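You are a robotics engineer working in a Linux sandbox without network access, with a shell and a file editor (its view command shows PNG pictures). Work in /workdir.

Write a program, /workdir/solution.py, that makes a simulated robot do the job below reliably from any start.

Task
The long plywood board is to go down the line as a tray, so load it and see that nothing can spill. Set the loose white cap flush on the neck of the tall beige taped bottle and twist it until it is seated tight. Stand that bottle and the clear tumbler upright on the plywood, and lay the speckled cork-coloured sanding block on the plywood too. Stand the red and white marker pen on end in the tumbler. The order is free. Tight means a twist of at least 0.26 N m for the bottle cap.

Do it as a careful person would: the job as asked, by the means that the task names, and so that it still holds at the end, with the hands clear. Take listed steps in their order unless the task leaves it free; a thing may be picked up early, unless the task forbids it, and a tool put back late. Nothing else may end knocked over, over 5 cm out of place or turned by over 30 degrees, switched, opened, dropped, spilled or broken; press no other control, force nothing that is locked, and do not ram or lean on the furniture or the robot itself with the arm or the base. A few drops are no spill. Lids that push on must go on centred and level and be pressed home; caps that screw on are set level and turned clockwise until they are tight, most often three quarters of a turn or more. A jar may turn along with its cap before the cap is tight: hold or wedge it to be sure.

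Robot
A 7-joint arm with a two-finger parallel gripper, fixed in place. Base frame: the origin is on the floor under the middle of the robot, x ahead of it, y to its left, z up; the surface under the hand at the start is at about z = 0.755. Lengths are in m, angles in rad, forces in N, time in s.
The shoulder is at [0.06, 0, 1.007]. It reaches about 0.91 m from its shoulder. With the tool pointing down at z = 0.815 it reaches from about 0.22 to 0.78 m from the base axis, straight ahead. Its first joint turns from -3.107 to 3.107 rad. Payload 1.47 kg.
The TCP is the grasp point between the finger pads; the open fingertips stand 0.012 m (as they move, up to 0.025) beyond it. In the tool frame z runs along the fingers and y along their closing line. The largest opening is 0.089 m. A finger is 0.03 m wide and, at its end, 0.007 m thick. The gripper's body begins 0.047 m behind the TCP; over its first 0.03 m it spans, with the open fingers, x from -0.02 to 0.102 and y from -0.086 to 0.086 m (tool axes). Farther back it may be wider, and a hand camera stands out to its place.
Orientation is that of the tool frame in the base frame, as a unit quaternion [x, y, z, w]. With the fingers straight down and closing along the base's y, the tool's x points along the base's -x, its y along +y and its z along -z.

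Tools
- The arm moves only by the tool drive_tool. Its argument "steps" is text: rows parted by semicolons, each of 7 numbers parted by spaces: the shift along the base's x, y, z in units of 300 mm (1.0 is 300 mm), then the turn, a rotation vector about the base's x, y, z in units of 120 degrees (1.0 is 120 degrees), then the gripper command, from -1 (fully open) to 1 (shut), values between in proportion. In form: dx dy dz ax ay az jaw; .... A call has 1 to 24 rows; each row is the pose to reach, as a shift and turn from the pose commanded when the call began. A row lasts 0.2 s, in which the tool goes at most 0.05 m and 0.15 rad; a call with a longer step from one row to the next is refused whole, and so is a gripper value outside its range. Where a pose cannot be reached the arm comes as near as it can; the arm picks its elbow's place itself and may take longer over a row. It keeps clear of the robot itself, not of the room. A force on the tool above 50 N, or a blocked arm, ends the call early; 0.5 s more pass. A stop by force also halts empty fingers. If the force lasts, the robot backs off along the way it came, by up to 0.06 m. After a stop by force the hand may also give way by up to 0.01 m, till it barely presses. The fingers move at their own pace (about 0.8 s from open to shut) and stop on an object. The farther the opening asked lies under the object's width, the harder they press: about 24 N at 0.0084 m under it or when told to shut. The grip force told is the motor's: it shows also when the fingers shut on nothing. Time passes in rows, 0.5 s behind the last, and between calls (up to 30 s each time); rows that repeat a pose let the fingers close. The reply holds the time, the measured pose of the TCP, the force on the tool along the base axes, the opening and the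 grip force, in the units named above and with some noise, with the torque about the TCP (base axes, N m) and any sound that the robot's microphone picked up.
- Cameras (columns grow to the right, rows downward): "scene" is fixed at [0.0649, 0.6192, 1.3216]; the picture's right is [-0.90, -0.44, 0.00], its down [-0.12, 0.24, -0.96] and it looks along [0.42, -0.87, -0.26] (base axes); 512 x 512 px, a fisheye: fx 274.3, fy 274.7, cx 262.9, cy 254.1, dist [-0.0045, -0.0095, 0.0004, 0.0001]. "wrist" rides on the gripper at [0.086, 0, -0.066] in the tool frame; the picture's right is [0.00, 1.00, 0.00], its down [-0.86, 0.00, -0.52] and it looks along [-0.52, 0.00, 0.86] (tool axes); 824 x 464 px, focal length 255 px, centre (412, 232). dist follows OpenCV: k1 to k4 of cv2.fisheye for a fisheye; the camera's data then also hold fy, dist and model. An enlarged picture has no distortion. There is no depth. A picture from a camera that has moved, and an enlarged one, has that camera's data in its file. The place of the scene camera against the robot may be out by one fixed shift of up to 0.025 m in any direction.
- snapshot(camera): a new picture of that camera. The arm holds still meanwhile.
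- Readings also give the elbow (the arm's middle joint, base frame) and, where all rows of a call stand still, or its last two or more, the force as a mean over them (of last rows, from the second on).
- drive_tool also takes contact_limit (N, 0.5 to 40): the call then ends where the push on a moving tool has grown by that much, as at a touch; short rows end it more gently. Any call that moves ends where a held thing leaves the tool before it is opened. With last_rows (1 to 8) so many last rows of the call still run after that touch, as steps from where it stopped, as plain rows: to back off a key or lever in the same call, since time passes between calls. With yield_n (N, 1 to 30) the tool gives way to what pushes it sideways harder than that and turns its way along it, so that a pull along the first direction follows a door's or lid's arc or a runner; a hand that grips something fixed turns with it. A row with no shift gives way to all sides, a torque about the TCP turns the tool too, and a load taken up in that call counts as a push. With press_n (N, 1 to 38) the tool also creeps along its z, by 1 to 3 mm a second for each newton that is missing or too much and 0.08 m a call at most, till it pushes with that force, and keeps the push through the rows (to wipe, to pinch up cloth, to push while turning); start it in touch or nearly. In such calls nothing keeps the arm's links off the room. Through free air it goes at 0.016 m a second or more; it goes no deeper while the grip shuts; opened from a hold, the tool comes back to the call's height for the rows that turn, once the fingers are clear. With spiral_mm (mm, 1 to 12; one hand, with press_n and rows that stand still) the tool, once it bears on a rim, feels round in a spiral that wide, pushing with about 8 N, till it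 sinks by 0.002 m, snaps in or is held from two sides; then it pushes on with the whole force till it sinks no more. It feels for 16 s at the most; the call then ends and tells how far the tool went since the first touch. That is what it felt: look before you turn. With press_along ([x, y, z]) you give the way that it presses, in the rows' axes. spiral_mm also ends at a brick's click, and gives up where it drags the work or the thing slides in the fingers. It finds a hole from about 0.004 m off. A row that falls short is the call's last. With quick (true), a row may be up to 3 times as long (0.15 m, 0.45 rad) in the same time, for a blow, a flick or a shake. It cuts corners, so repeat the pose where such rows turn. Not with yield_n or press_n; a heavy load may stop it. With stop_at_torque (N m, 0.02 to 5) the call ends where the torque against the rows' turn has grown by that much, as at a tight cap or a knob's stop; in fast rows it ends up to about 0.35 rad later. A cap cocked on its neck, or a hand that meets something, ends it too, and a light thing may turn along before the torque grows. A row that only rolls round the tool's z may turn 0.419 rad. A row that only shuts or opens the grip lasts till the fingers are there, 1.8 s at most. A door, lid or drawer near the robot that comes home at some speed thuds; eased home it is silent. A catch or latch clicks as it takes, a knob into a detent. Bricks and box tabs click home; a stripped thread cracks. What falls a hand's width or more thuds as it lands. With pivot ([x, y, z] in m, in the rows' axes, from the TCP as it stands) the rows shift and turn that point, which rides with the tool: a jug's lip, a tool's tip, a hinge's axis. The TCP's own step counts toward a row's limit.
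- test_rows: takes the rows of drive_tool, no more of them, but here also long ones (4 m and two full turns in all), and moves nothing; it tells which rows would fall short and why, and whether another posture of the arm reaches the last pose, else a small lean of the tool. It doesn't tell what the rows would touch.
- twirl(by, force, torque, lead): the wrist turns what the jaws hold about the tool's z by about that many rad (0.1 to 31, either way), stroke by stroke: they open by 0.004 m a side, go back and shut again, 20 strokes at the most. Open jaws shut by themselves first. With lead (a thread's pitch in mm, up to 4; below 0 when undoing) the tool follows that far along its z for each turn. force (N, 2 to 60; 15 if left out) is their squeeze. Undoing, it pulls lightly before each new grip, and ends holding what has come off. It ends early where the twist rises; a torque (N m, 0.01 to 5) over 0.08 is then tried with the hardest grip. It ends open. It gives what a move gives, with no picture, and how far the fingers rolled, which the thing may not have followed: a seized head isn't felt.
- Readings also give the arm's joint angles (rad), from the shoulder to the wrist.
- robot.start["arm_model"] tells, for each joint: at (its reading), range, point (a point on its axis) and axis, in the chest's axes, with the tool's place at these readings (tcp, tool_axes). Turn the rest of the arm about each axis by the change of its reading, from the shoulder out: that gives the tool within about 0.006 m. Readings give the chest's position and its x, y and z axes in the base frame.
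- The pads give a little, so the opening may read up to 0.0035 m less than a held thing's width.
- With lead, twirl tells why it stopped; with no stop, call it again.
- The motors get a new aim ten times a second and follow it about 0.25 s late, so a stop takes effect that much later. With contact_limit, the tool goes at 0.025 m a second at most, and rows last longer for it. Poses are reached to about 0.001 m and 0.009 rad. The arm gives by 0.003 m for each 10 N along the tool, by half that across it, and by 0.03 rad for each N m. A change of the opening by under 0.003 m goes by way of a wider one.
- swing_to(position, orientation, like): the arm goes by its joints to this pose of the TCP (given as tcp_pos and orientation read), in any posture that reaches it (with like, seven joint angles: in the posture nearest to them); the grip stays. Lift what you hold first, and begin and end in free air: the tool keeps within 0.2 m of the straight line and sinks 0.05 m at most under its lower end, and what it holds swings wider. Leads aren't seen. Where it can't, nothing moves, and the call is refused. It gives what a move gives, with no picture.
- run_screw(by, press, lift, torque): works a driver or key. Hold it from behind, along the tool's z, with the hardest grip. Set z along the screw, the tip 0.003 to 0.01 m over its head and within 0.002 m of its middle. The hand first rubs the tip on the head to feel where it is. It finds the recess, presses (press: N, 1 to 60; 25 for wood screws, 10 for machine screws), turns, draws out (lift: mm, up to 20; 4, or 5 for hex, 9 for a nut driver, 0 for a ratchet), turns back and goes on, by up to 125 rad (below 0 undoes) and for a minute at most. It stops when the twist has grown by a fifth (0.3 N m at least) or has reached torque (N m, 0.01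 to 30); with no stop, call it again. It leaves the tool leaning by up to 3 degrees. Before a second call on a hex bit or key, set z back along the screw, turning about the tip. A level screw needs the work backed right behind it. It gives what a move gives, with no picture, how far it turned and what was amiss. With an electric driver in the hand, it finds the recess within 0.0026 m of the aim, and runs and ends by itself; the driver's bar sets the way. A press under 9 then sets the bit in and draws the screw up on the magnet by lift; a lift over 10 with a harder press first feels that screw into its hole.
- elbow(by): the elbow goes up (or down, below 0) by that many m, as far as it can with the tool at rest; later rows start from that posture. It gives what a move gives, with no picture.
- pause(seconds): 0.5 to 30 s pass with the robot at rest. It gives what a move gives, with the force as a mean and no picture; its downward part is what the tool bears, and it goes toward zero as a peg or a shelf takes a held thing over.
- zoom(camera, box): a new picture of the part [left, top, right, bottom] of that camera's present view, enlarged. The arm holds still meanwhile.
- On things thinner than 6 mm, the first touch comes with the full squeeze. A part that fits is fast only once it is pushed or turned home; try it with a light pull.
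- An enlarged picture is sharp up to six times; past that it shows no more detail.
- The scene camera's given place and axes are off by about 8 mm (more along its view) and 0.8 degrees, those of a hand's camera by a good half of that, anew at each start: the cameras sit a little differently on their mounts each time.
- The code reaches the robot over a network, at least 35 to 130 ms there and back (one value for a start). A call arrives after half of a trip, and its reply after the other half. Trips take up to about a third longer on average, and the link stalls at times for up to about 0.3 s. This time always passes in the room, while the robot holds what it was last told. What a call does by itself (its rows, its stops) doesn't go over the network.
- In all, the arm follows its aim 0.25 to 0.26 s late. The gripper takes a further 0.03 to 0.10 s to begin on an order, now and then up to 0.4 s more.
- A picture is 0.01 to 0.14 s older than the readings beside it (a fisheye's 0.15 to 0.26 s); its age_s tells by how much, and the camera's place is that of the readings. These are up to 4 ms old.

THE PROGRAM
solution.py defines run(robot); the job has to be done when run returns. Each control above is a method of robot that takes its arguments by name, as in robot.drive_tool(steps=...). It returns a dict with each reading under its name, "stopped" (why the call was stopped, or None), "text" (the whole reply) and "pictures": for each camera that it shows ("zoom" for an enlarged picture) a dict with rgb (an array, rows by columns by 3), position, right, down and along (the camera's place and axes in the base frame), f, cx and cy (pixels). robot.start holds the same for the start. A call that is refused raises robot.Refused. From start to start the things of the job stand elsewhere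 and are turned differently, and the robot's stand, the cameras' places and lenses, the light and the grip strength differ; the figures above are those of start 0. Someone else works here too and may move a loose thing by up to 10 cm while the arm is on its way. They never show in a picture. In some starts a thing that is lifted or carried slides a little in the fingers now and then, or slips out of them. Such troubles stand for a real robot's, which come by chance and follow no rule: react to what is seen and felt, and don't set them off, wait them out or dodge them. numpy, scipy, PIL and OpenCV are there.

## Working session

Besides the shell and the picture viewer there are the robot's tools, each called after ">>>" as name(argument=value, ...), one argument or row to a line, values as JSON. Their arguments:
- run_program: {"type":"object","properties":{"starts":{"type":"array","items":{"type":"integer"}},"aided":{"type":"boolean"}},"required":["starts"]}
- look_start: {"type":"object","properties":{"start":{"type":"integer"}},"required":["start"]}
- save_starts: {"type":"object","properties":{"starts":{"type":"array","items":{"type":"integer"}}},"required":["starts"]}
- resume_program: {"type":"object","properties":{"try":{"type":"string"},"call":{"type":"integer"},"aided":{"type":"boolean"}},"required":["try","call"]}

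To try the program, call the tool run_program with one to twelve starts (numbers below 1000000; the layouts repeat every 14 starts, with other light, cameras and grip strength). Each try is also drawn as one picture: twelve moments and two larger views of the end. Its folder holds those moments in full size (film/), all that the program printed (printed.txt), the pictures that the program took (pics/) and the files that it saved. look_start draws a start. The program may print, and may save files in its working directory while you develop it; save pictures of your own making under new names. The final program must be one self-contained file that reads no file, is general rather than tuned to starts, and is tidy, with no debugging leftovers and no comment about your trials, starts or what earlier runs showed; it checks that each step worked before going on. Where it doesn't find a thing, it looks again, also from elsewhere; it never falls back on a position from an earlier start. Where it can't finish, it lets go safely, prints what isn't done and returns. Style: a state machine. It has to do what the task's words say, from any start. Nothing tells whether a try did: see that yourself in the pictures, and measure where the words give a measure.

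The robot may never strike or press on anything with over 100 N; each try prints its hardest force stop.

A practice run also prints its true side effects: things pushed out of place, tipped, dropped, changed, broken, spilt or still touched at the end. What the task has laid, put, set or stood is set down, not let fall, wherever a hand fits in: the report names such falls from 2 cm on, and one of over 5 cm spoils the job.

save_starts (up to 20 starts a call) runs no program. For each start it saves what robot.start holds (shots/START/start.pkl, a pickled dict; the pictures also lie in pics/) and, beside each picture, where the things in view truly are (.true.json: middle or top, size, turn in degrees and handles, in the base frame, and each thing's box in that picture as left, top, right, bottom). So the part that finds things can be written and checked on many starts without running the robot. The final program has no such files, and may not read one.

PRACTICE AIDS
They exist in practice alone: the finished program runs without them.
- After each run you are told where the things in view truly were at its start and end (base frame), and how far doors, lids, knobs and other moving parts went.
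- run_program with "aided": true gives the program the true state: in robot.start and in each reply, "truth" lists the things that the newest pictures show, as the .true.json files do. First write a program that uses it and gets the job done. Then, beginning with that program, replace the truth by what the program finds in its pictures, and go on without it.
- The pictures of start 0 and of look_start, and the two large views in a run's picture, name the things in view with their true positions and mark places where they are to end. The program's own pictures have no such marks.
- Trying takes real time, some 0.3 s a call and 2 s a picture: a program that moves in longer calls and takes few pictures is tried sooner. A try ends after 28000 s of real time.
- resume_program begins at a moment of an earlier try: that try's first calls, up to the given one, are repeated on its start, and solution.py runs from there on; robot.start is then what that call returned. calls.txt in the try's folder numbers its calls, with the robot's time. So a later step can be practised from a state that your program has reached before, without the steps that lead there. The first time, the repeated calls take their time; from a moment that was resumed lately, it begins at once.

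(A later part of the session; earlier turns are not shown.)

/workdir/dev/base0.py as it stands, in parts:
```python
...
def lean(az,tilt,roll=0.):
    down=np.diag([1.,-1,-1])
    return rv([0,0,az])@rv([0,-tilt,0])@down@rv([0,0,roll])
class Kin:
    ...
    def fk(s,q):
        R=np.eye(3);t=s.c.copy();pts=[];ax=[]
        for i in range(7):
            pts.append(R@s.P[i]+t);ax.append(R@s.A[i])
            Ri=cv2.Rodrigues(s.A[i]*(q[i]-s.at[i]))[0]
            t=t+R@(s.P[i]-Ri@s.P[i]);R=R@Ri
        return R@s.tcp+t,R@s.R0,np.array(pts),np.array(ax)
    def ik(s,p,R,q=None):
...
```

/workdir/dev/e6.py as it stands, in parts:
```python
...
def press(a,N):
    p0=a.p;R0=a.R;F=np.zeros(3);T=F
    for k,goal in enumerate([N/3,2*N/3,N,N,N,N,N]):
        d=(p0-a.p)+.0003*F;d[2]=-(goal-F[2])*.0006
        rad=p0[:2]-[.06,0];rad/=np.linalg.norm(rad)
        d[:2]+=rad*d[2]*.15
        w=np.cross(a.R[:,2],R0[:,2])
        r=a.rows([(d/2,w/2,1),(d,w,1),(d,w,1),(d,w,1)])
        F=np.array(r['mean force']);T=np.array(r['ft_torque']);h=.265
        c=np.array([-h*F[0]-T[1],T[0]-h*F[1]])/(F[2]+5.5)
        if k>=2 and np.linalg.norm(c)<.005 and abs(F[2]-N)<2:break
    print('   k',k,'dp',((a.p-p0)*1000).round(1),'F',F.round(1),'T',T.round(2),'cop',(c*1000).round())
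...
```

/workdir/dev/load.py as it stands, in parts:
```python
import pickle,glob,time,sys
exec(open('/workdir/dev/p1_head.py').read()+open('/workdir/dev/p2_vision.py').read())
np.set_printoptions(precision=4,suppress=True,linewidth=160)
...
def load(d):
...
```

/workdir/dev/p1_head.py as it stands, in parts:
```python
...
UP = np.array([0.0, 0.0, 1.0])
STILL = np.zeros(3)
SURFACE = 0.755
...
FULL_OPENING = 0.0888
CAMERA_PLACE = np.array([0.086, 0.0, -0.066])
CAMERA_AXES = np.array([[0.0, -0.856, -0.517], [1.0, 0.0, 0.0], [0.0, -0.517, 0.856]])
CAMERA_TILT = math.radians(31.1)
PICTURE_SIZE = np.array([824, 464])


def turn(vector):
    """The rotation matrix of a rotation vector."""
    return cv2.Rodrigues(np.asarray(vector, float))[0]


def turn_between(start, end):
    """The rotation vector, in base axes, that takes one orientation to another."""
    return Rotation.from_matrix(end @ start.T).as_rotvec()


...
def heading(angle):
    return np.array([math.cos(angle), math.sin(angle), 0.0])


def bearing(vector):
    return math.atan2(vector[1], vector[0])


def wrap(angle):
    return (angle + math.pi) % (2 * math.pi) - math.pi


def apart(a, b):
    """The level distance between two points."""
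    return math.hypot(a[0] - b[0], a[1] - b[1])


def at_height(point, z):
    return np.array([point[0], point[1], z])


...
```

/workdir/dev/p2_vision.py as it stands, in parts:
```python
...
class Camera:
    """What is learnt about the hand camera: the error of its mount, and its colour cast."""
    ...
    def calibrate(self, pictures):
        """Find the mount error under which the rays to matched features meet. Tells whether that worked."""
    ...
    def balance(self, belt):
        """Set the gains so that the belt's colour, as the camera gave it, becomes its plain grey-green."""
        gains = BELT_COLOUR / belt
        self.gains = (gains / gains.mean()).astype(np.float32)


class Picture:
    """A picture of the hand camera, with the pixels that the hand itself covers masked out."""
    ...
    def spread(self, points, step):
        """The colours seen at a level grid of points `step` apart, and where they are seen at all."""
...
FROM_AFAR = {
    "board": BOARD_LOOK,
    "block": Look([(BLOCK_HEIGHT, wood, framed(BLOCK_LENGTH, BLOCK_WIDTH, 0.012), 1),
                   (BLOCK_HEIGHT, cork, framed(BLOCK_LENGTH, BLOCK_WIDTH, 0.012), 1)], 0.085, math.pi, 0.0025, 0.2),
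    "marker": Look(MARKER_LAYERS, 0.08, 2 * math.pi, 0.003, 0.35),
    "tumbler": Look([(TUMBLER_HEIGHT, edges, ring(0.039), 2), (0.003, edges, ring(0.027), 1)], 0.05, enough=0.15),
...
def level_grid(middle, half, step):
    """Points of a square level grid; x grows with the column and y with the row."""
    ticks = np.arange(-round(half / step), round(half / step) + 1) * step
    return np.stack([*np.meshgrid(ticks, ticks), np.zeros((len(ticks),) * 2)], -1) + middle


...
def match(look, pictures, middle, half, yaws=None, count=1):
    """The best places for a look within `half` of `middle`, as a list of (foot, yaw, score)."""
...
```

View /tmp/m7.png

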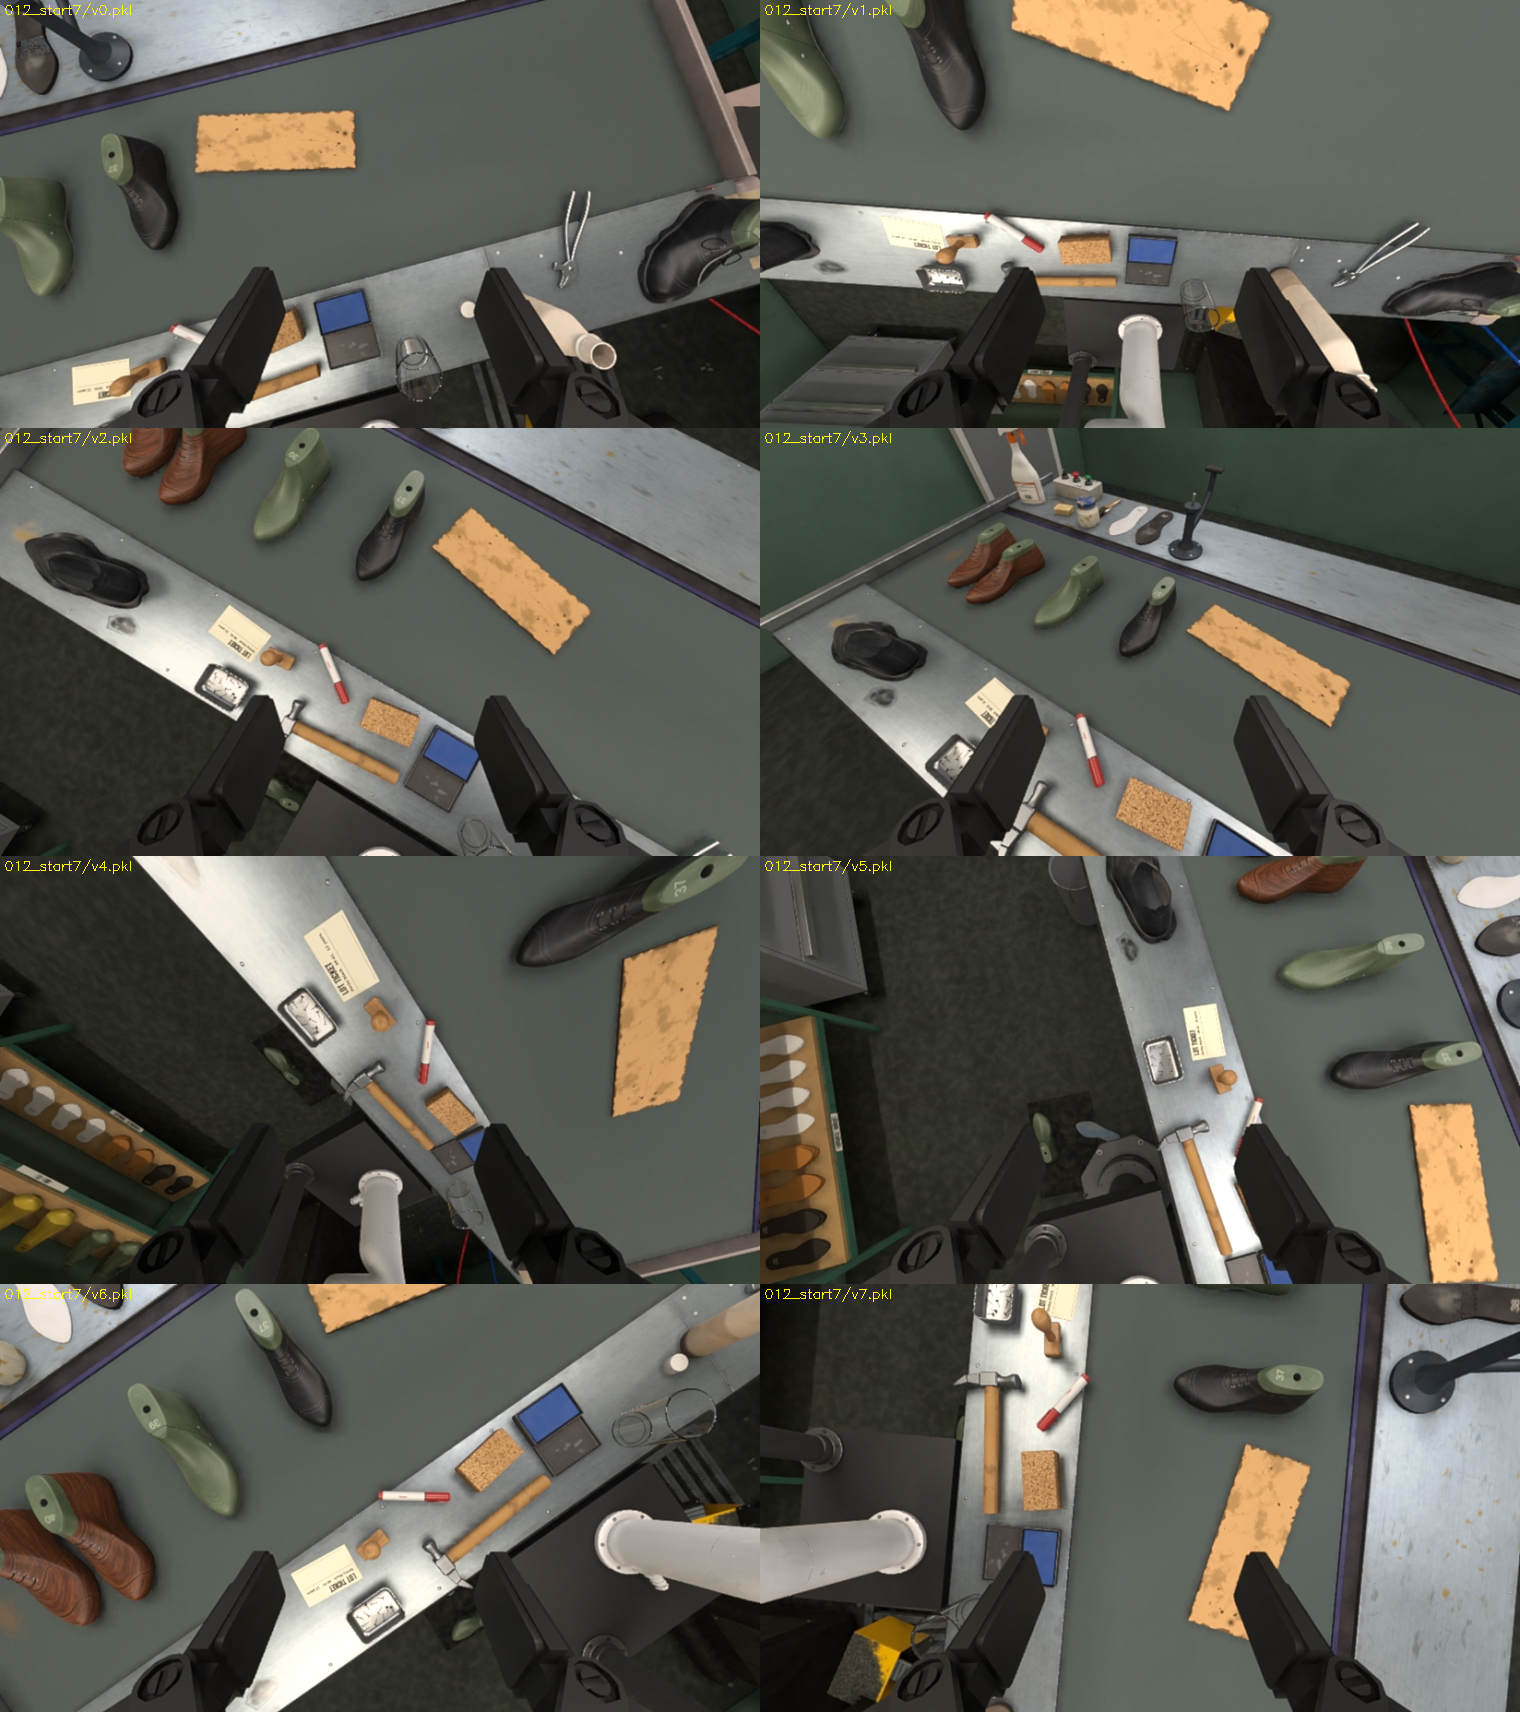

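```bash
cd /workdir && python -c "
import pickle,numpy as np
np.set_printoptions(precision=3,suppress=True,linewidth=160)
s=pickle.load(open('shots/0/start.pkl','rb'))
print(s.keys()); print(s['arm_model'])
exec(open('dev/base0.py').read())
k=Kin(s)
for r,z,t in [(.5,.8,0),(.8,.8,45),(.25,.83,40),(.3,1.1,31)]:
    q=k.ik(np.array([.06+r,0,z]),lean(0,math.radians(t)))
    print(q)
    if q is not None: print(k.fk(q)[2].round(3).tolist())
"; ls runs/012_start7 runs/012_start7/pics | head -60; cat runs/012_start7/pics/*wrist.json | head -30; grep -n "STOP\|sound" runs/0*/printed.txt | cut -c1-220 | head -20
```

```text
dict_keys(['stopped', 'text', 'clock', 'tcp_pos', 'orientation', 'ft_force', 'ft_torque', 'gripper_width', 'grip_force', 'joint angles', 'elbow', 'chest position', 'chest axes', 'pictures', 'arm_model'])
{'at': [1.45334, -0.57735, -0.70616, 1.61897, -0.3941, 1.95267, -2.46249], 'range': [[-3.05433, 3.05433], [-2.02458, 2.05949], [-3.05433, 3.05433], [-0.05236, 3.15905], [-3.05433, 3.05433], [-1.65806, 3.10669], [-3.05433, 3.05433]], 'point': [[0.06, 0.0, 0.0], [0.06, 0.0, 0.0], [0.0413, -0.1588, 0.2455], [0.079, -0.1296, 0.2673], [0.3238, 0.0301, 0.462], [0.3238, 0.0301, 0.462], [0.3832, 0.0778, 0.3651]], 'axis': [[0.0, 0.0, 1.0], [-0.9931, 0.1171, 0.0], [-0.0639, -0.5421, 0.8379], [-0.692, 0.629, 0.3542], [0.7213, 0.5826, 0.3745], [-0.6277, 0.7784, -0.002], [0.0027, -0.0003, -1.0]], 'slides': [False, False, False, False, False, False, False], 'tcp': [0.3836, 0.0777, 0.2153], 'tool_axes': [[-1.0, 0.0005, -0.0027], [0.0005, 1.0, -0.0003], [0.0027, -0.0003, -1.0]]}
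[-0.0003  0.3461 -0.      2.1173 -0.0001  0.6782 -0.0001]
[[0.06, 0.0, 1.007], [0.06, 0.0, 1.007], [0.159, -0.0, 1.283], [0.209, -0.0, 1.265], [0.484, -0.0, 1.047], [0.484, -0.0, 1.047], [0.56, -0.0, 0.95]]
[-0.0002  1.0283 -0.      1.3456 -0.     -0.0178 -0.0001]
[[0.06, 0.0, 1.007], [0.06, 0.0, 1.007], [0.311, -0.0, 1.158], [0.338, -0.0, 1.113], [0.632, -0.0, 0.921], [0.632, -0.0, 0.921], [0.754, -0.0, 0.906]]
None
[-0.0005 -1.0813 -0.0001  2.6411  0.0002  1.0407 -0.0005]
[[0.06, 0.0, 1.007], [0.06, 0.0, 1.007], [-0.199, 0.0, 1.145], [-0.174, 0.0, 1.191], [0.168, -0.0, 1.272], [0.168, -0.0, 1.272], [0.283, -0.0, 1.228]]
runs/012_start7:
c_block.pkl
c_bottle.pkl
c_cap.pkl
c_pen.pkl
c_tumbler.pkl
calls.txt
film
film.png
mount.npy
pics
printed.txt
solution.py
truth.pkl
v0.pkl
v1.pkl
v2.pkl
v3.pkl
v4.pkl
v5.pkl
v6.pkl
v7.pkl
v_start.pkl

runs/012_start7/pics:
000_scene.json
000_scene.png
000_wrist.json
000_wrist.png
002_wrist.json
002_wrist.png
005_wrist.json
005_wrist.png
007_wrist.json
007_wrist.png
009_wrist.json
009_wrist.png
012_wrist.json
012_wrist.png
014_wrist.json
014_wrist.png
016_wrist.json
016_wrist.png
019_wrist.json
019_wrist.png
021_zoom.json
021_zoom.png
024_zoom.json
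024_zoom.png
026_zoom.json
026_zoom.png
028_zoom.json
028_zoom.png
031_zoom.json
031_zoom.png
{"position": [0.2738, -0.0161, 1.2777], "right": [0.0003, 1.0, 0.0005], "down": [0.856, -0.0005, 0.5169], "along": [0.5169, 0.0003, -0.856], "f": 255.3, "cx": 412.0, "cy": 232.0, "age_s": 0.019}{"position": [0.4954, -0.1181, 1.2809], "right": [-0.2593, -0.9658, -0.003], "down": [-0.9618, 0.2585, -0.0902], "along": [0.0879, -0.0206, -0.9959], "f": 255.3, "cx": 412.0, "cy": 232.0, "age_s": 0.048}{"position": [0.6782, 0.0538, 1.2002], "right": [0.0852, -0.9963, 0.0014], "down": [-0.8831, -0.0749, 0.4631], "along": [-0.4613, -0.0407, -0.8863], "f": 255.3, "cx": 412.0, "cy": 232.0, "age_s": 0.048}{"position": [0.4504, 0.2245, 1.2806], "right": [0.4971, -0.8677, 0.0018], "down": [-0.8643, -0.4953, -0.0878], "along": [0.077, 0.0421, -0.9961], "f": 255.3, "cx": 412.0, "cy": 232.0, "age_s": 0.048}{"position": [0.3466, 0.164, 1.2507], "right": [0.4964, -0.868, -0.0053], "down": [-0.7109, -0.4031, -0.5763], "along": [0.4982, 0.2899, -0.8173], "f": 255.3, "cx": 412.0, "cy": 232.0, "age_s": 0.043}{"position": [0.4171, 0.5075, 1.2004], "right": [0.8186, -0.5743, -0.0025], "down": [-0.5071, -0.7249, 0.4662], "along": [-0.2695, -0.3804, -0.8847], "f": 255.3, "cx": 412.0, "cy": 232.0, "age_s": 0.047}{"position": [0.1767, 0.4332, 1.2803], "right": [0.9654, -0.2606, 0.0014], "down": [-0.2594, -0.9615, -0.0912], "along": [0.0251, 0.0877, -0.9958], "f": 255.3, "cx": 412.0, "cy": 232.0, "age_s": 0.037}{"position": [0.4143, 0.3522, 1.2213], "right": [-0.5767, -0.8169, -0.0011], "down": [-0.8169, 0.5767, -0.0009], "along": [0.0013, 0.0004, -1.0], "f": 255.3, "cx": 412.0, "cy": 232.0, "age_s": 0.041}{"position": [0.5436, 0.1291, 1.2205], "right": [0.9964, 0.0852, 0.0012], "down": [0.0852, -0.9964, -0.0014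], "along": [0.0011, 0.0015, -1.0], "f": 255.3, "cx": 412.0, "cy": 232.0, "age_s": 0.022}runs/005_start0/printed.txt:2:STOP stopped in row 8: the force on the tool changed by as much as was asked; the commanded pose now lies on the row's line, as far along as the tool got
runs/005_start0/printed.txt:4:STOP stopped in row 6: the force on the tool changed by as much as was asked; the commanded pose now lies on the row's line, as far along as the tool got
runs/005_start0/printed.txt:6:STOP stopped in row 6: the force on the tool changed by as much as was asked; the commanded pose now lies on the row's line, as far along as the tool got
runs/005_start0/printed.txt:8:STOP stopped in row 5: the force on the tool changed by as much as was asked; the commanded pose now lies on the row's line, as far along as the tool got
runs/005_start0/printed.txt:10:STOP stopped in row 5: the force on the tool changed by as much as was asked; the commanded pose now lies on the row's line, as far along as the tool got
runs/005_start0/printed.txt:12:STOP stopped in row 5: the force on the tool changed by as much as was asked; the commanded pose now lies on the row's line, as far along as the tool got
runs/005_start0/printed.txt:14:STOP stopped in row 5: the force on the tool changed by as much as was asked; the commanded pose now lies on the row's line, as far along as the tool got
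runs/009_start0/printed.txt:14:STOP stopped in row 11: the force on the tool changed by as much as was asked; the commanded pose now lies on the row's line, as far along as the tool got
runs/009_start0/printed.txt:28:STOP stopped in row 3: the held thing left the tool; the commanded pose is now the measured one
runs/010_start0/printed.txt:3:STOP stopped in row 4: the torque grew by the amount asked; the commanded pose is now the measured one []
runs/010_start0/printed.txt:4:  twist 0.25 STOP [-0.1, -1.0, 0.9] [-0.02, 0.05, -0.03] [0.5175 0.1143 1.0245] bottle 69 tilt 0 rel -35
runs/010_start0/printed.txt:7:STOP stopped in row 5: the force on the tool changed by as much as was asked; the commanded pose now lies on the row's line, as far along as the tool got []
runs/010_start0/printed.txt:11:STOP stopped in row 3: the torque grew by the amount asked; the commanded pose is now the measured one []
runs/010_start0/printed.txt:12:  twist 0.25 STOP [-0.3, -1.0, 0.7] [-0.02, 0.05, -0.01] [0.5506 0.269  1.0171] bottle 56 tilt 0 rel -39
runs/010_start0/printed.txt:14:STOP stopped in row 3: the torque grew by the amount asked; the commanded pose is now the measured one []
runs/010_start0/printed.txt:15:  twist 0.3 STOP [-0.2, -0.2, 0.3] [0.0, -0.02, 0.01] [0.5504 0.2695 1.0166] bottle 56 tilt 0 rel -41
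runs/010_start0/printed.txt:17:STOP stopped in row 3: the torque grew by the amount asked; the commanded pose is now the measured one []
runs/010_start0/printed.txt:18:  twist 0.35 STOP [0.6, 0.5, 0.5] [-0.01, 0.04, -0.02] [0.549  0.2693 1.0165] bottle 56 tilt 0 rel -42
runs/010_start0/printed.txt:21:STOP stopped in row 6: the force on the tool changed by as much as was asked; the commanded pose now lies on the row's line, as far along as the tool got []
```

```bash
cd /workdir && cat > dev/p3_motion.py <<'EOF'


# ---------------------------------------------------------------------------------------------------------------
# Moving
# ---------------------------------------------------------------------------------------------------------------

class Trouble(Exception):
    """A step did not work."""


@dataclass
class Pose:
    """A pose of the tool whose closing line is level."""
    position: np.ndarray
    azimuth: float
    tilt: float = 0.0

    @property
    def axes(self):
        return lean(self.azimuth, self.tilt)

    def raised(self, by):
        return replace(self, position=self.position + by * UP)


class Kinematics:
    """The arm's geometry, to tell beforehand what it reaches and where its links will be."""

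    def __init__(self, start):
        model = start["arm_model"]
        chest, chest_axes = np.array(start["chest position"]), np.array(start["chest axes"])
        self.points = chest + np.array(model["point"]) @ chest_axes
        self.shafts = np.array(model["axis"]) @ chest_axes
        self.shafts /= np.linalg.norm(self.shafts, axis=1, keepdims=True)
        self.tcp = chest + np.array(model["tcp"]) @ chest_axes
        self.tool = Rotation.from_matrix((np.array(model["tool_axes"]) @ chest_axes).T).as_matrix()
        self.readings = np.array(model["at"])
        self.limits = np.array(model["range"]) + [0.1, -0.1]
        self.limits[3] = ELBOW_RANGE
        self.shoulder = self.points[1]

    def outward(self, point):
        return bearing(point - self.shoulder)

    def twist(self, pose):
        """How far the hand is turned from having its camera on the outside."""
        return wrap(pose.azimuth - self.outward(pose.position))

    def forward(self, joints):
        """The TCP, the tool's axes, and a point on each joint's shaft with that shaft's direction."""
        axes, shift, points, shafts = np.eye(3), np.zeros(3), [], []
        for point, shaft, angle in zip(self.points, self.shafts, joints - self.readings):
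            points.append(axes @ point + shift)
            shafts.append(axes @ shaft)
            axes = axes @ turn(shaft * angle)
            shift = points[-1] - axes @ point
        return axes @ self.tcp + shift, axes @ self.tool, np.array(points), np.array(shafts)

    def solve(self, pose, joints=None):
        """Joint angles for a pose, with the elbow up or near the given ones; None if it is out of reach."""
        if joints is None:
            joints = np.array([self.outward(pose.position), 0.0, 0.0, 1.6, 0.0, 1.3, -self.twist(pose)])
        ease, wanted = np.array([1.0, 1.0, 0.4, 1.0, 1.0, 1.0, 1.0]), pose.axes
        for _ in range(60):
            tcp, axes, points, shafts = self.forward(joints)
            miss = np.r_[pose.position - tcp, 0.3 * cv2.Rodrigues(wanted @ axes.T)[0].ravel()]
            if np.linalg.norm(miss) < 5e-4:
                return joints
            jacobian = np.vstack([np.cross(shafts, tcp - points).T, 0.3 * shafts.T]) * ease
            change = ease * (jacobian.T @ np.linalg.solve(jacobian @ jacobian.T + 1e-4 * np.eye(6), miss))
            joints = np.clip(joints + change * min(1.0, 0.4 / np.abs(change).max()), *self.limits.T)
        return None

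    def links(self, joints):
        """Points along the middle of the forearm and the wrist."""
        tcp, axes, points, shafts = self.forward(joints)
        return np.vstack([points[5] - np.linspace(0.0, 0.32, 9)[:, None] * shafts[4],
                          np.linspace(points[5], tcp - 0.24 * axes[:, 2], 3)])

    def between(self, start, end, shares):
        """Poses on the straight line between two, turning the way that the wrist can."""
        poses = []
        for share in shares:
            position = start.position + share * (end.position - start.position)
            twist = self.twist(start) + share * (self.twist(end) - self.twist(start))
            poses.append(Pose(position, self.outward(position) + twist, start.tilt + share * (end.tilt - start.tilt)))
        return poses


class Arm:
    """The robot's controls, in metres and radians."""

    def __init__(self, robot):
        self.robot = robot
        self.reply = robot.start
        self.kinematics = Kinematics(robot.start)
        self.camera = Camera()
        self.aperture = FULL_OPENING

    @property
    def position(self):
        return np.array(self.reply["tcp_pos"])

    @property
    def axes(self):
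        return Rotation.from_quat(self.reply["orientation"]).as_matrix()

    @property
    def pose(self):
        axes = self.axes
        azimuth = bearing(axes[:, 1]) + math.pi / 2
        return Pose(self.position, azimuth, math.atan2(axes[:, 2] @ heading(azimuth), -axes[2, 2]))

    @property
    def opening(self):
        return self.reply["gripper_width"]

    @property
    def force(self):
        return np.array(self.reply.get("mean force", self.reply["ft_force"]))

    def drive(self, rows, **options):
        """Run rows of (shift, rotation vector). Gives the reason if they were stopped."""
        jaw = 1 - 2 * self.aperture / FULL_OPENING
        steps = "; ".join(" ".join(f"{value:.6f}" for value in (*shift / 0.3, *spin / math.radians(120), jaw))
                          for shift, spin in rows)
        self.reply = self.robot.drive_tool(steps=steps, **options)
        return self.reply["stopped"]

    def rest(self, rows=3):
        self.drive([(STILL, STILL)] * rows)

    def set_jaws(self, aperture):
        self.aperture = aperture
        self.rest()

    def move(self, target, pace=0.045):
        """Go straight to a pose, gently at both ends and by at most `pace` in a row."""
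        start = self.pose
        for count in itertools.count(2):
            poses = self.kinematics.between(start, target, (1 - np.cos(np.linspace(0, math.pi, count + 1))) / 2)
            if all(np.linalg.norm(b.position - a.position) <= pace
                   and np.linalg.norm(turn_between(a.axes, b.axes)) <= 0.12 for a, b in zip(poses, poses[1:])):
                break
        for first in range(1, len(poses), 24):
            position, axes = self.position, self.axes
            stopped = self.drive([(pose.position - position, turn_between(axes, pose.axes))
                                  for pose in poses[first:first + 24]])
            if stopped:
                raise Trouble(f"a move was stopped: {stopped}")
        self.confirm(target)

    def swing(self, target):
        """Go to a pose high over the bench by the joints, which also sets the posture straight."""
        joints = self.kinematics.solve(target)
        self.reply = self.robot.swing_to(position=target.position.tolist(), like=joints.tolist(),
                                         orientation=Rotation.from_matrix(target.axes).as_quat().tolist())
        self.confirm(target)

    def confirm(self, target):
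        if (np.linalg.norm(target.position - self.position) > 0.008
                or np.linalg.norm(turn_between(self.axes, target.axes)) > 0.06):
            raise Trouble("the arm fell short of its aim")

    def lower(self, height, limit, pace=0.003):
        """Go straight down to a height, or until the push grows by `limit`. Tells whether it touched."""
        while self.position[2] > height + 0.0005:
            depth = min(self.position[2] - height, 24 * pace)
            count = math.ceil(depth / pace - 1e-6)
            before = self.position[2]
            if self.drive([(-UP * depth * (row + 1) / count, STILL) for row in range(count)], contact_limit=limit):
                return True
            if depth > 0.002 and before - self.position[2] < depth / 2:
                raise Trouble("the arm does not go down")
            if depth < 24 * pace:
                break
        return False

    def snapshot(self):
        return Picture(self.robot.snapshot(camera="wrist")["pictures"]["wrist"], self.camera, self.opening)

    def zoom(self, point, radius):
        """An enlarged picture of what lies within `radius` of a point."""
        local = (self.axes.T @ (point - self.position) - CAMERA_PLACE) @ CAMERA_AXES
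        depth = max(local[2], 0.04)
        half = np.clip(FOCAL_LENGTH * radius / depth, 40, PICTURE_SIZE / 2)
        middle = np.clip(PICTURE_SIZE / 2 + FOCAL_LENGTH * local[:2] / depth, half, PICTURE_SIZE - half)
        reply = self.robot.zoom(camera="wrist", box=[int(edge) for edge in (*middle - half, *middle + half)])
        return Picture(reply["pictures"]["zoom"], self.camera, self.opening)
EOF
python - <<'EOF'
import re
s=open('/workdir/dev/p1_head.py').read()
s=s.replace("PICTURE_SIZE = np.array([824, 464])\n","PICTURE_SIZE, FOCAL_LENGTH = np.array([824, 464]), 255.0\n\n# The arm.\nELBOW_RANGE = (0.75, 2.75)\nSAFE_HEIGHT = 1.12\n")
open('/workdir/dev/p1_head.py','w').write(s)
EOF
cat > dev/e8.py <<'EOF'


SURVEY_VIEWS = [(28, 0.42, 1.27, 0, 0), (14, 0.62, 1.22, 0, -20), (0, 0.33, 1.27, 0, 30), (0, 0.62, 1.24, 0, 10),
                (10, 0.50, 1.24, -80, 0), (-25, 0.42, 1.27, 0, 0), (-25, 0.50, 1.24, 80, 0),
                (-38, 0.60, 1.22, 0, -20), (-55, 0.40, 1.27, 0, 0)]

def camera_pose(place, azimuth, elevation):
    tilt = elevation + CAMERA_TILT
    return Pose(place - lean(azimuth, tilt) @ CAMERA_PLACE, azimuth, tilt)

def run(robot):
    import pickle
    a=Arm(robot);k=a.kinematics;d=math.radians
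    T={}
    a.swing(camera_pose(at_height(k.shoulder+.36*heading(d(28)),1.27),d(28),d(25)))
    p=a.snapshot()
    (foot,yaw,score),=match(FROM_AFAR['board'],[p],np.array([.5,.2,SURFACE]),.6)
    print(foot,yaw,score)
    b=k.outward(foot)
    for off,r,z,tw,el in SURVEY_VIEWS:
        az=b+d(off)
        try: a.swing(camera_pose(at_height(k.shoulder+r*heading(az),z),az+d(tw),d(el)))
        except Exception as e: print(off,r,repr(e));continue
        a.snapshot()
EOF
cat dev/p1_head.py dev/p2_vision.py dev/p3_motion.py dev/e8.py > solution.py; python -c "import solution"
```

```text
(no output)
```

>>> run_program(
  starts=[16,21,24,26,18,22],
)

```text
start 16: the program ran to its end; ended at 23 s after 18 calls; force stops 0; side effects: none; picture: runs/013_start16/film.png
truly, at the start (base frame, m): taped bottle middle [0.549, 0.277, 0.881], turned -88.0 degrees; sanding block middle [0.255, 0.558, 0.77], turned 139.0 degrees; long plywood offcut middle [0.578, 0.619, 0.75], turned -117.0 degrees; tumbler middle [0.371, 0.283, 0.801], turned -141.0 degrees; marker pen middle [0.153, 0.653, 0.764], turned 147.0 degrees
truly, at the end (base frame, m): taped bottle middle [0.549, 0.277, 0.881], turned -88.0 degrees; sanding block middle [0.255, 0.558, 0.77], turned 139.0 degrees; long plywood offcut middle [0.578, 0.619, 0.75], turned -117.0 degrees; tumbler middle [0.371, 0.283, 0.801], turned -141.0 degrees; marker pen middle [0.153, 0.653, 0.764], turned 147.0 degrees
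truly, parts that move: pliers handle turns from 0 (shut) to 30 (open) degrees: 0 at the start, 0 to 0 on the way, 0 at the end
[0.57289438 0.61602174 0.755     ] 2.705260340591211 0.9004049167198701
0 0.33 AttributeError("'NoneType' object has no attribute 'tolist'")

start 21: the program ran to its end; ended at 23 s after 18 calls; force stops 0; side effects: none; picture: runs/013_start21/film.png
truly, at the start (base frame, m): taped bottle middle [0.309, -0.316, 0.881], turned -2.0 degrees; sanding block middle [0.355, 0.146, 0.77], turned 98.0 degrees; long plywood offcut middle [0.765, 0.061, 0.75], turned -13.0 degrees; tumbler middle [0.244, -0.119, 0.801], turned -6.0 degrees; marker pen middle [0.379, 0.299, 0.764], turned -126.0 degrees; ink pad middle [0.325, 0.001, 0.763], turned 90.0 degrees; bottle cap middle [0.3, -0.254, 0.763], turned 90.0 degrees
truly, at the end (base frame, m): taped bottle middle [0.309, -0.316, 0.881], turned -2.0 degrees; sanding block middle [0.355, 0.146, 0.77], turned 98.0 degrees; long plywood offcut middle [0.765, 0.061, 0.75], turned -13.0 degrees; tumbler middle [0.244, -0.119, 0.801], turned -6.0 degrees; marker pen middle [0.379, 0.299, 0.764], turned -126.0 degrees; bottle cap middle [0.3, -0.254, 0.763], turned 90.0 degrees
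[0.75604672 0.05935663 0.755     ] 1.3089969389957472 0.9275040671076266
0 0.33 AttributeError("'NoneType' object has no attribute 'tolist'")

start 24: the program ran to its end; ended at 23 s after 18 calls; force stops 0; side effects: none; picture: runs/013_start24/film.png
truly, at the start (base frame, m): taped bottle middle [0.411, -0.268, 0.881], turned -68.0 degrees; sanding block middle [0.523, 0.392, 0.77], turned -101.0 degrees; long plywood offcut middle [0.683, 0.208, 0.75], turned -180.0 degrees; tumbler middle [0.533, 0.089, 0.801], turned -91.0 degrees; marker pen middle [0.52, 0.549, 0.764], turned 102.0 degrees; pliers handle middle [0.515, -0.401, 0.76], turned to 0.0 degrees (shut 0.0, open 30.0); lasting pliers middle [0.535, -0.413, 0.76], turned 153.0 degrees
truly, at the end (base frame, m): taped bottle middle [0.411, -0.268, 0.881], turned -68.0 degrees; sanding block middle [0.523, 0.392, 0.77], turned -101.0 degrees; long plywood offcut middle [0.683, 0.208, 0.75], turned -180.0 degrees; tumbler middle [0.533, 0.089, 0.801], turned -91.0 degrees; marker pen middle [0.52, 0.549, 0.764], turned 102.0 degrees
truly, parts that move: pliers handle turns from 0 (shut) to 30 (open) degrees: 0 at the start, 0 to 0 on the way, 0 at the end
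[0.675      0.21008011 0.755     ] 1.5707963267948966 0.9748750250254377
0 0.33 AttributeError("'NoneType' object has no attribute 'tolist'")

start 26: the program ran to its end; ended at 22 s after 18 calls; force stops 0; side effects: none; picture: runs/013_start26/film.png
truly, at the start (base frame, m): taped bottle middle [0.324, -0.368, 0.881], turned -29.0 degrees; sanding block middle [0.355, 0.183, 0.77], turned 98.0 degrees; long plywood offcut middle [0.741, 0.022, 0.75], turned 163.0 degrees; tumbler middle [0.223, -0.128, 0.801], turned -169.0 degrees; marker pen middle [0.37, 0.343, 0.764], turned 102.0 degrees
truly, at the end (base frame, m): taped bottle middle [0.324, -0.368, 0.881], turned -29.0 degrees; sanding block middle [0.355, 0.183, 0.77], turned 98.0 degrees; long plywood offcut middle [0.741, 0.022, 0.75], turned 163.0 degrees; tumbler middle [0.223, -0.128, 0.801], turned -169.0 degrees; marker pen middle [0.37, 0.343, 0.764], turned 102.0 degrees; bottle cap middle [0.3, -0.217, 0.763], turned 90.0 degrees
truly, parts that move: pliers handle turns from 0 (shut) to 30 (open) degrees: 0 at the start, 0 to 0 on the way, 0 at the end
[0.73       0.02838985 0.755     ] 1.3089969389957472 0.9334045472660667
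0 0.33 AttributeError("'NoneType' object has no attribute 'tolist'")

start 18: the program ran to its end; ended at 23 s after 18 calls; force stops 0; side effects: none; picture: runs/013_start18/film.png
truly, at the start (base frame, m): taped bottle middle [0.526, 0.106, 0.881], turned -14.0 degrees; sanding block middle [0.201, 0.443, 0.77], turned 143.0 degrees; long plywood offcut middle [0.351, 0.547, 0.75], turned -139.0 degrees; tumbler middle [0.388, 0.203, 0.801], turned -126.0 degrees; marker pen middle [0.098, 0.566, 0.764], turned 147.0 degrees; ink pad middle [0.282, 0.319, 0.763], turned 135.0 degrees; bottle cap middle [0.445, 0.121, 0.763], turned 135.0 degrees
truly, at the end (base frame, m): taped bottle middle [0.526, 0.106, 0.881], turned -14.0 degrees; sanding block middle [0.201, 0.443, 0.77], turned 143.0 degrees; long plywood offcut middle [0.351, 0.547, 0.75], turned -139.0 degrees; tumbler middle [0.388, 0.203, 0.801], turned -126.0 degrees; marker pen middle [0.098, 0.566, 0.764], turned 147.0 degrees; bottle cap middle [0.445, 0.121, 0.763], turned 135.0 degrees
truly, parts that move: pliers handle turns from 0 (shut) to 30 (open) degrees: 0 at the start, 0 to 0 on the way, 0 at the end
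[0.35436918 0.54019708 0.755     ] 2.2689280275926285 0.9566133899399343
0 0.33 AttributeError("'NoneType' object has no attribute 'tolist'")

start 22: the program ran to its end; ended at 22 s after 18 calls; force stops 0; side effects: none; picture: runs/013_start22/film.png
truly, at the start (base frame, m): taped bottle middle [0.521, 0.145, 0.881], turned -129.0 degrees; sanding block middle [0.171, 0.472, 0.77], turned 143.0 degrees; long plywood offcut middle [0.474, 0.714, 0.75], turned 71.0 degrees; tumbler middle [0.293, 0.18, 0.801], turned -20.0 degrees; marker pen middle [0.069, 0.596, 0.764], turned 147.0 degrees; shoe hammer middle [0.048, 0.44, 0.767], turned 139.0 degrees; rubber stamp middle [-0.023, 0.66, 0.794], turned 140.0 degrees
truly, at the end (base frame, m): taped bottle middle [0.521, 0.145, 0.881], turned -129.0 degrees; sanding block middle [0.171, 0.472, 0.77], turned 143.0 degrees; long plywood offcut middle [0.474, 0.714, 0.75], turned 71.0 degrees; tumbler middle [0.293, 0.18, 0.801], turned -20.0 degrees; marker pen middle [0.069, 0.596, 0.764], turned 147.0 degrees; bottle cap middle [0.415, 0.151, 0.763], turned 135.0 degrees
truly, parts that move: pliers handle turns from 0 (shut) to 30 (open) degrees: 0 at the start, 0 to 0 on the way, 0 at the end
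[0.47815144 0.71813539 0.755     ] 2.792526803190927 0.8756187207105891
0 0.33 AttributeError("'NoneType' object has no attribute 'tolist'")
```

```bash
cd /workdir && cat > dev/load2.py <<'EOF'
import pickle,glob,time,sys,json,os
exec(''.join(open('/workdir/dev/%s.py'%n).read() for n in ('p1_head','p2_vision','p3_motion') + (('p4_plan',) if os.path.exists('/workdir/dev/p4_plan.py') else ())))
np.set_printoptions(precision=4,suppress=True,linewidth=160)
NAMES={'board':'long plywood offcut','block':'sanding block','marker':'marker pen','tumbler':'tumbler','cap':'bottle cap','bottle':'taped bottle'}
def data(f):
    d=json.load(open(f[:-4]+'.json'));d['rgb']=cv2.imread(f)[...,::-1];return d
def truth(n):
    return pickle.load(open(glob.glob('/workdir/runs/01[12]_start%d/truth.pkl'%(n%14))[0],'rb'))
def load(d,n=9):
    cam=Camera()
    ps=[Picture(data(f),cam,.0888) for f in sorted(glob.glob(d+'/pics/*_wrist.png'))[1:n+1]]
    if os.path.exists(d+'/mount.npy'): cam.mount=np.load(d+'/mount.npy')
    else: print(cam.calibrate(ps));np.save(d+'/mount.npy',cam.mount)
    return cam,ps,truth(int(d.split('start')[1]))
def tile(ims,cols,out):
    while len(ims)%cols: ims.append(ims[0]*0)
    cv2.imwrite(out,np.vstack([np.hstack(ims[i:i+cols]) for i in range(0,len(ims),cols)]))
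EOF
cat > dev/t3.py <<'EOF'
exec(open('/workdir/dev/load2.py').read())
ims=[]
for d in sorted(glob.glob('runs/013*')):
    cam,ps,T=load(d)
    b=T[NAMES['board']];y=math.radians(b['yaw']);c=np.array(b['centre']);e=heading(y)*np.sign(heading(y)@c)
    col,seen=ps[0].spread(level_grid(c-e*.1,.01,.004),.004);cam.balance(np.median(col.reshape(-1,3),0))
    s=d.split('start')[1]
    for k,look in FROM_AFAR.items():
        f=match(look,ps,np.array([.45,.15,SURFACE]),.7,count=2)
        e=[apart(x[0],T[NAMES[k]]['centre']) for x in f]
        s+=' | %s %3.0f %.2f/%.2f'%(k[:3],e[0]*1000,f[0][2],f[1][2])
    print(s)
    g=level_grid(np.array([.45,.15,.75]),.75,.005)
    C,S=zip(*[p.spread(g,.005) for p in ps]);C=np.array(C);S=np.array(S)
    C[~S]=np.nan
    m=np.nan_to_num(np.nanmedian(C,0))
    green=(m[...,1]-(m[...,0]+m[...,2])/2)/(m[...,1]+1)
    ims+= [np.clip(m,0,255).astype(np.uint8)[::-1,:,::-1], cv2.applyColorMap(np.clip(128+green*1500,0,255).astype(np.uint8),cv2.COLORMAP_JET)[::-1]]
tile(ims,4,'/tmp/o.png')
EOF
python dev/t3.py 2>&1 | grep -v Warn
```

```text
  m=np.nan_to_num(np.nanmedian(C,0))
True
16 | boa   3 0.92/0.54 | blo   2 0.74/0.45 | mar   3 0.73/0.40 | tum   1 0.58/0.18 | cap   1 0.74/0.46 | bot   2 0.96/0.79
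True
18 | boa   1 0.94/0.56 | blo   1 0.81/0.42 | mar   2 0.78/0.44 | tum   1 0.65/0.19 | cap   1 0.87/0.53 | bot   1 0.93/0.77
True
21 | boa   1 0.92/0.53 | blo   4 0.83/0.46 | mar   4 0.76/0.65 | tum   2 0.43/0.26 | cap   2 0.91/0.48 | bot   3 0.82/0.70
True
22 | boa   2 0.93/0.55 | blo   3 0.84/0.47 | mar   2 0.76/0.44 | tum   2 0.55/0.19 | cap   1 0.87/0.55 | bot   1 0.96/0.79
True
24 | boa   3 0.97/0.57 | blo   4 0.71/0.44 | mar   4 0.74/0.39 | tum   3 0.52/0.24 | cap   2 0.86/0.46 | bot   2 0.87/0.74
True
26 | boa   4 0.91/0.54 | blo   1 0.77/0.42 | mar   4 0.80/0.51 | tum   1 0.42/0.24 | cap   2 0.93/0.50 | bot   2 0.87/0.74
```

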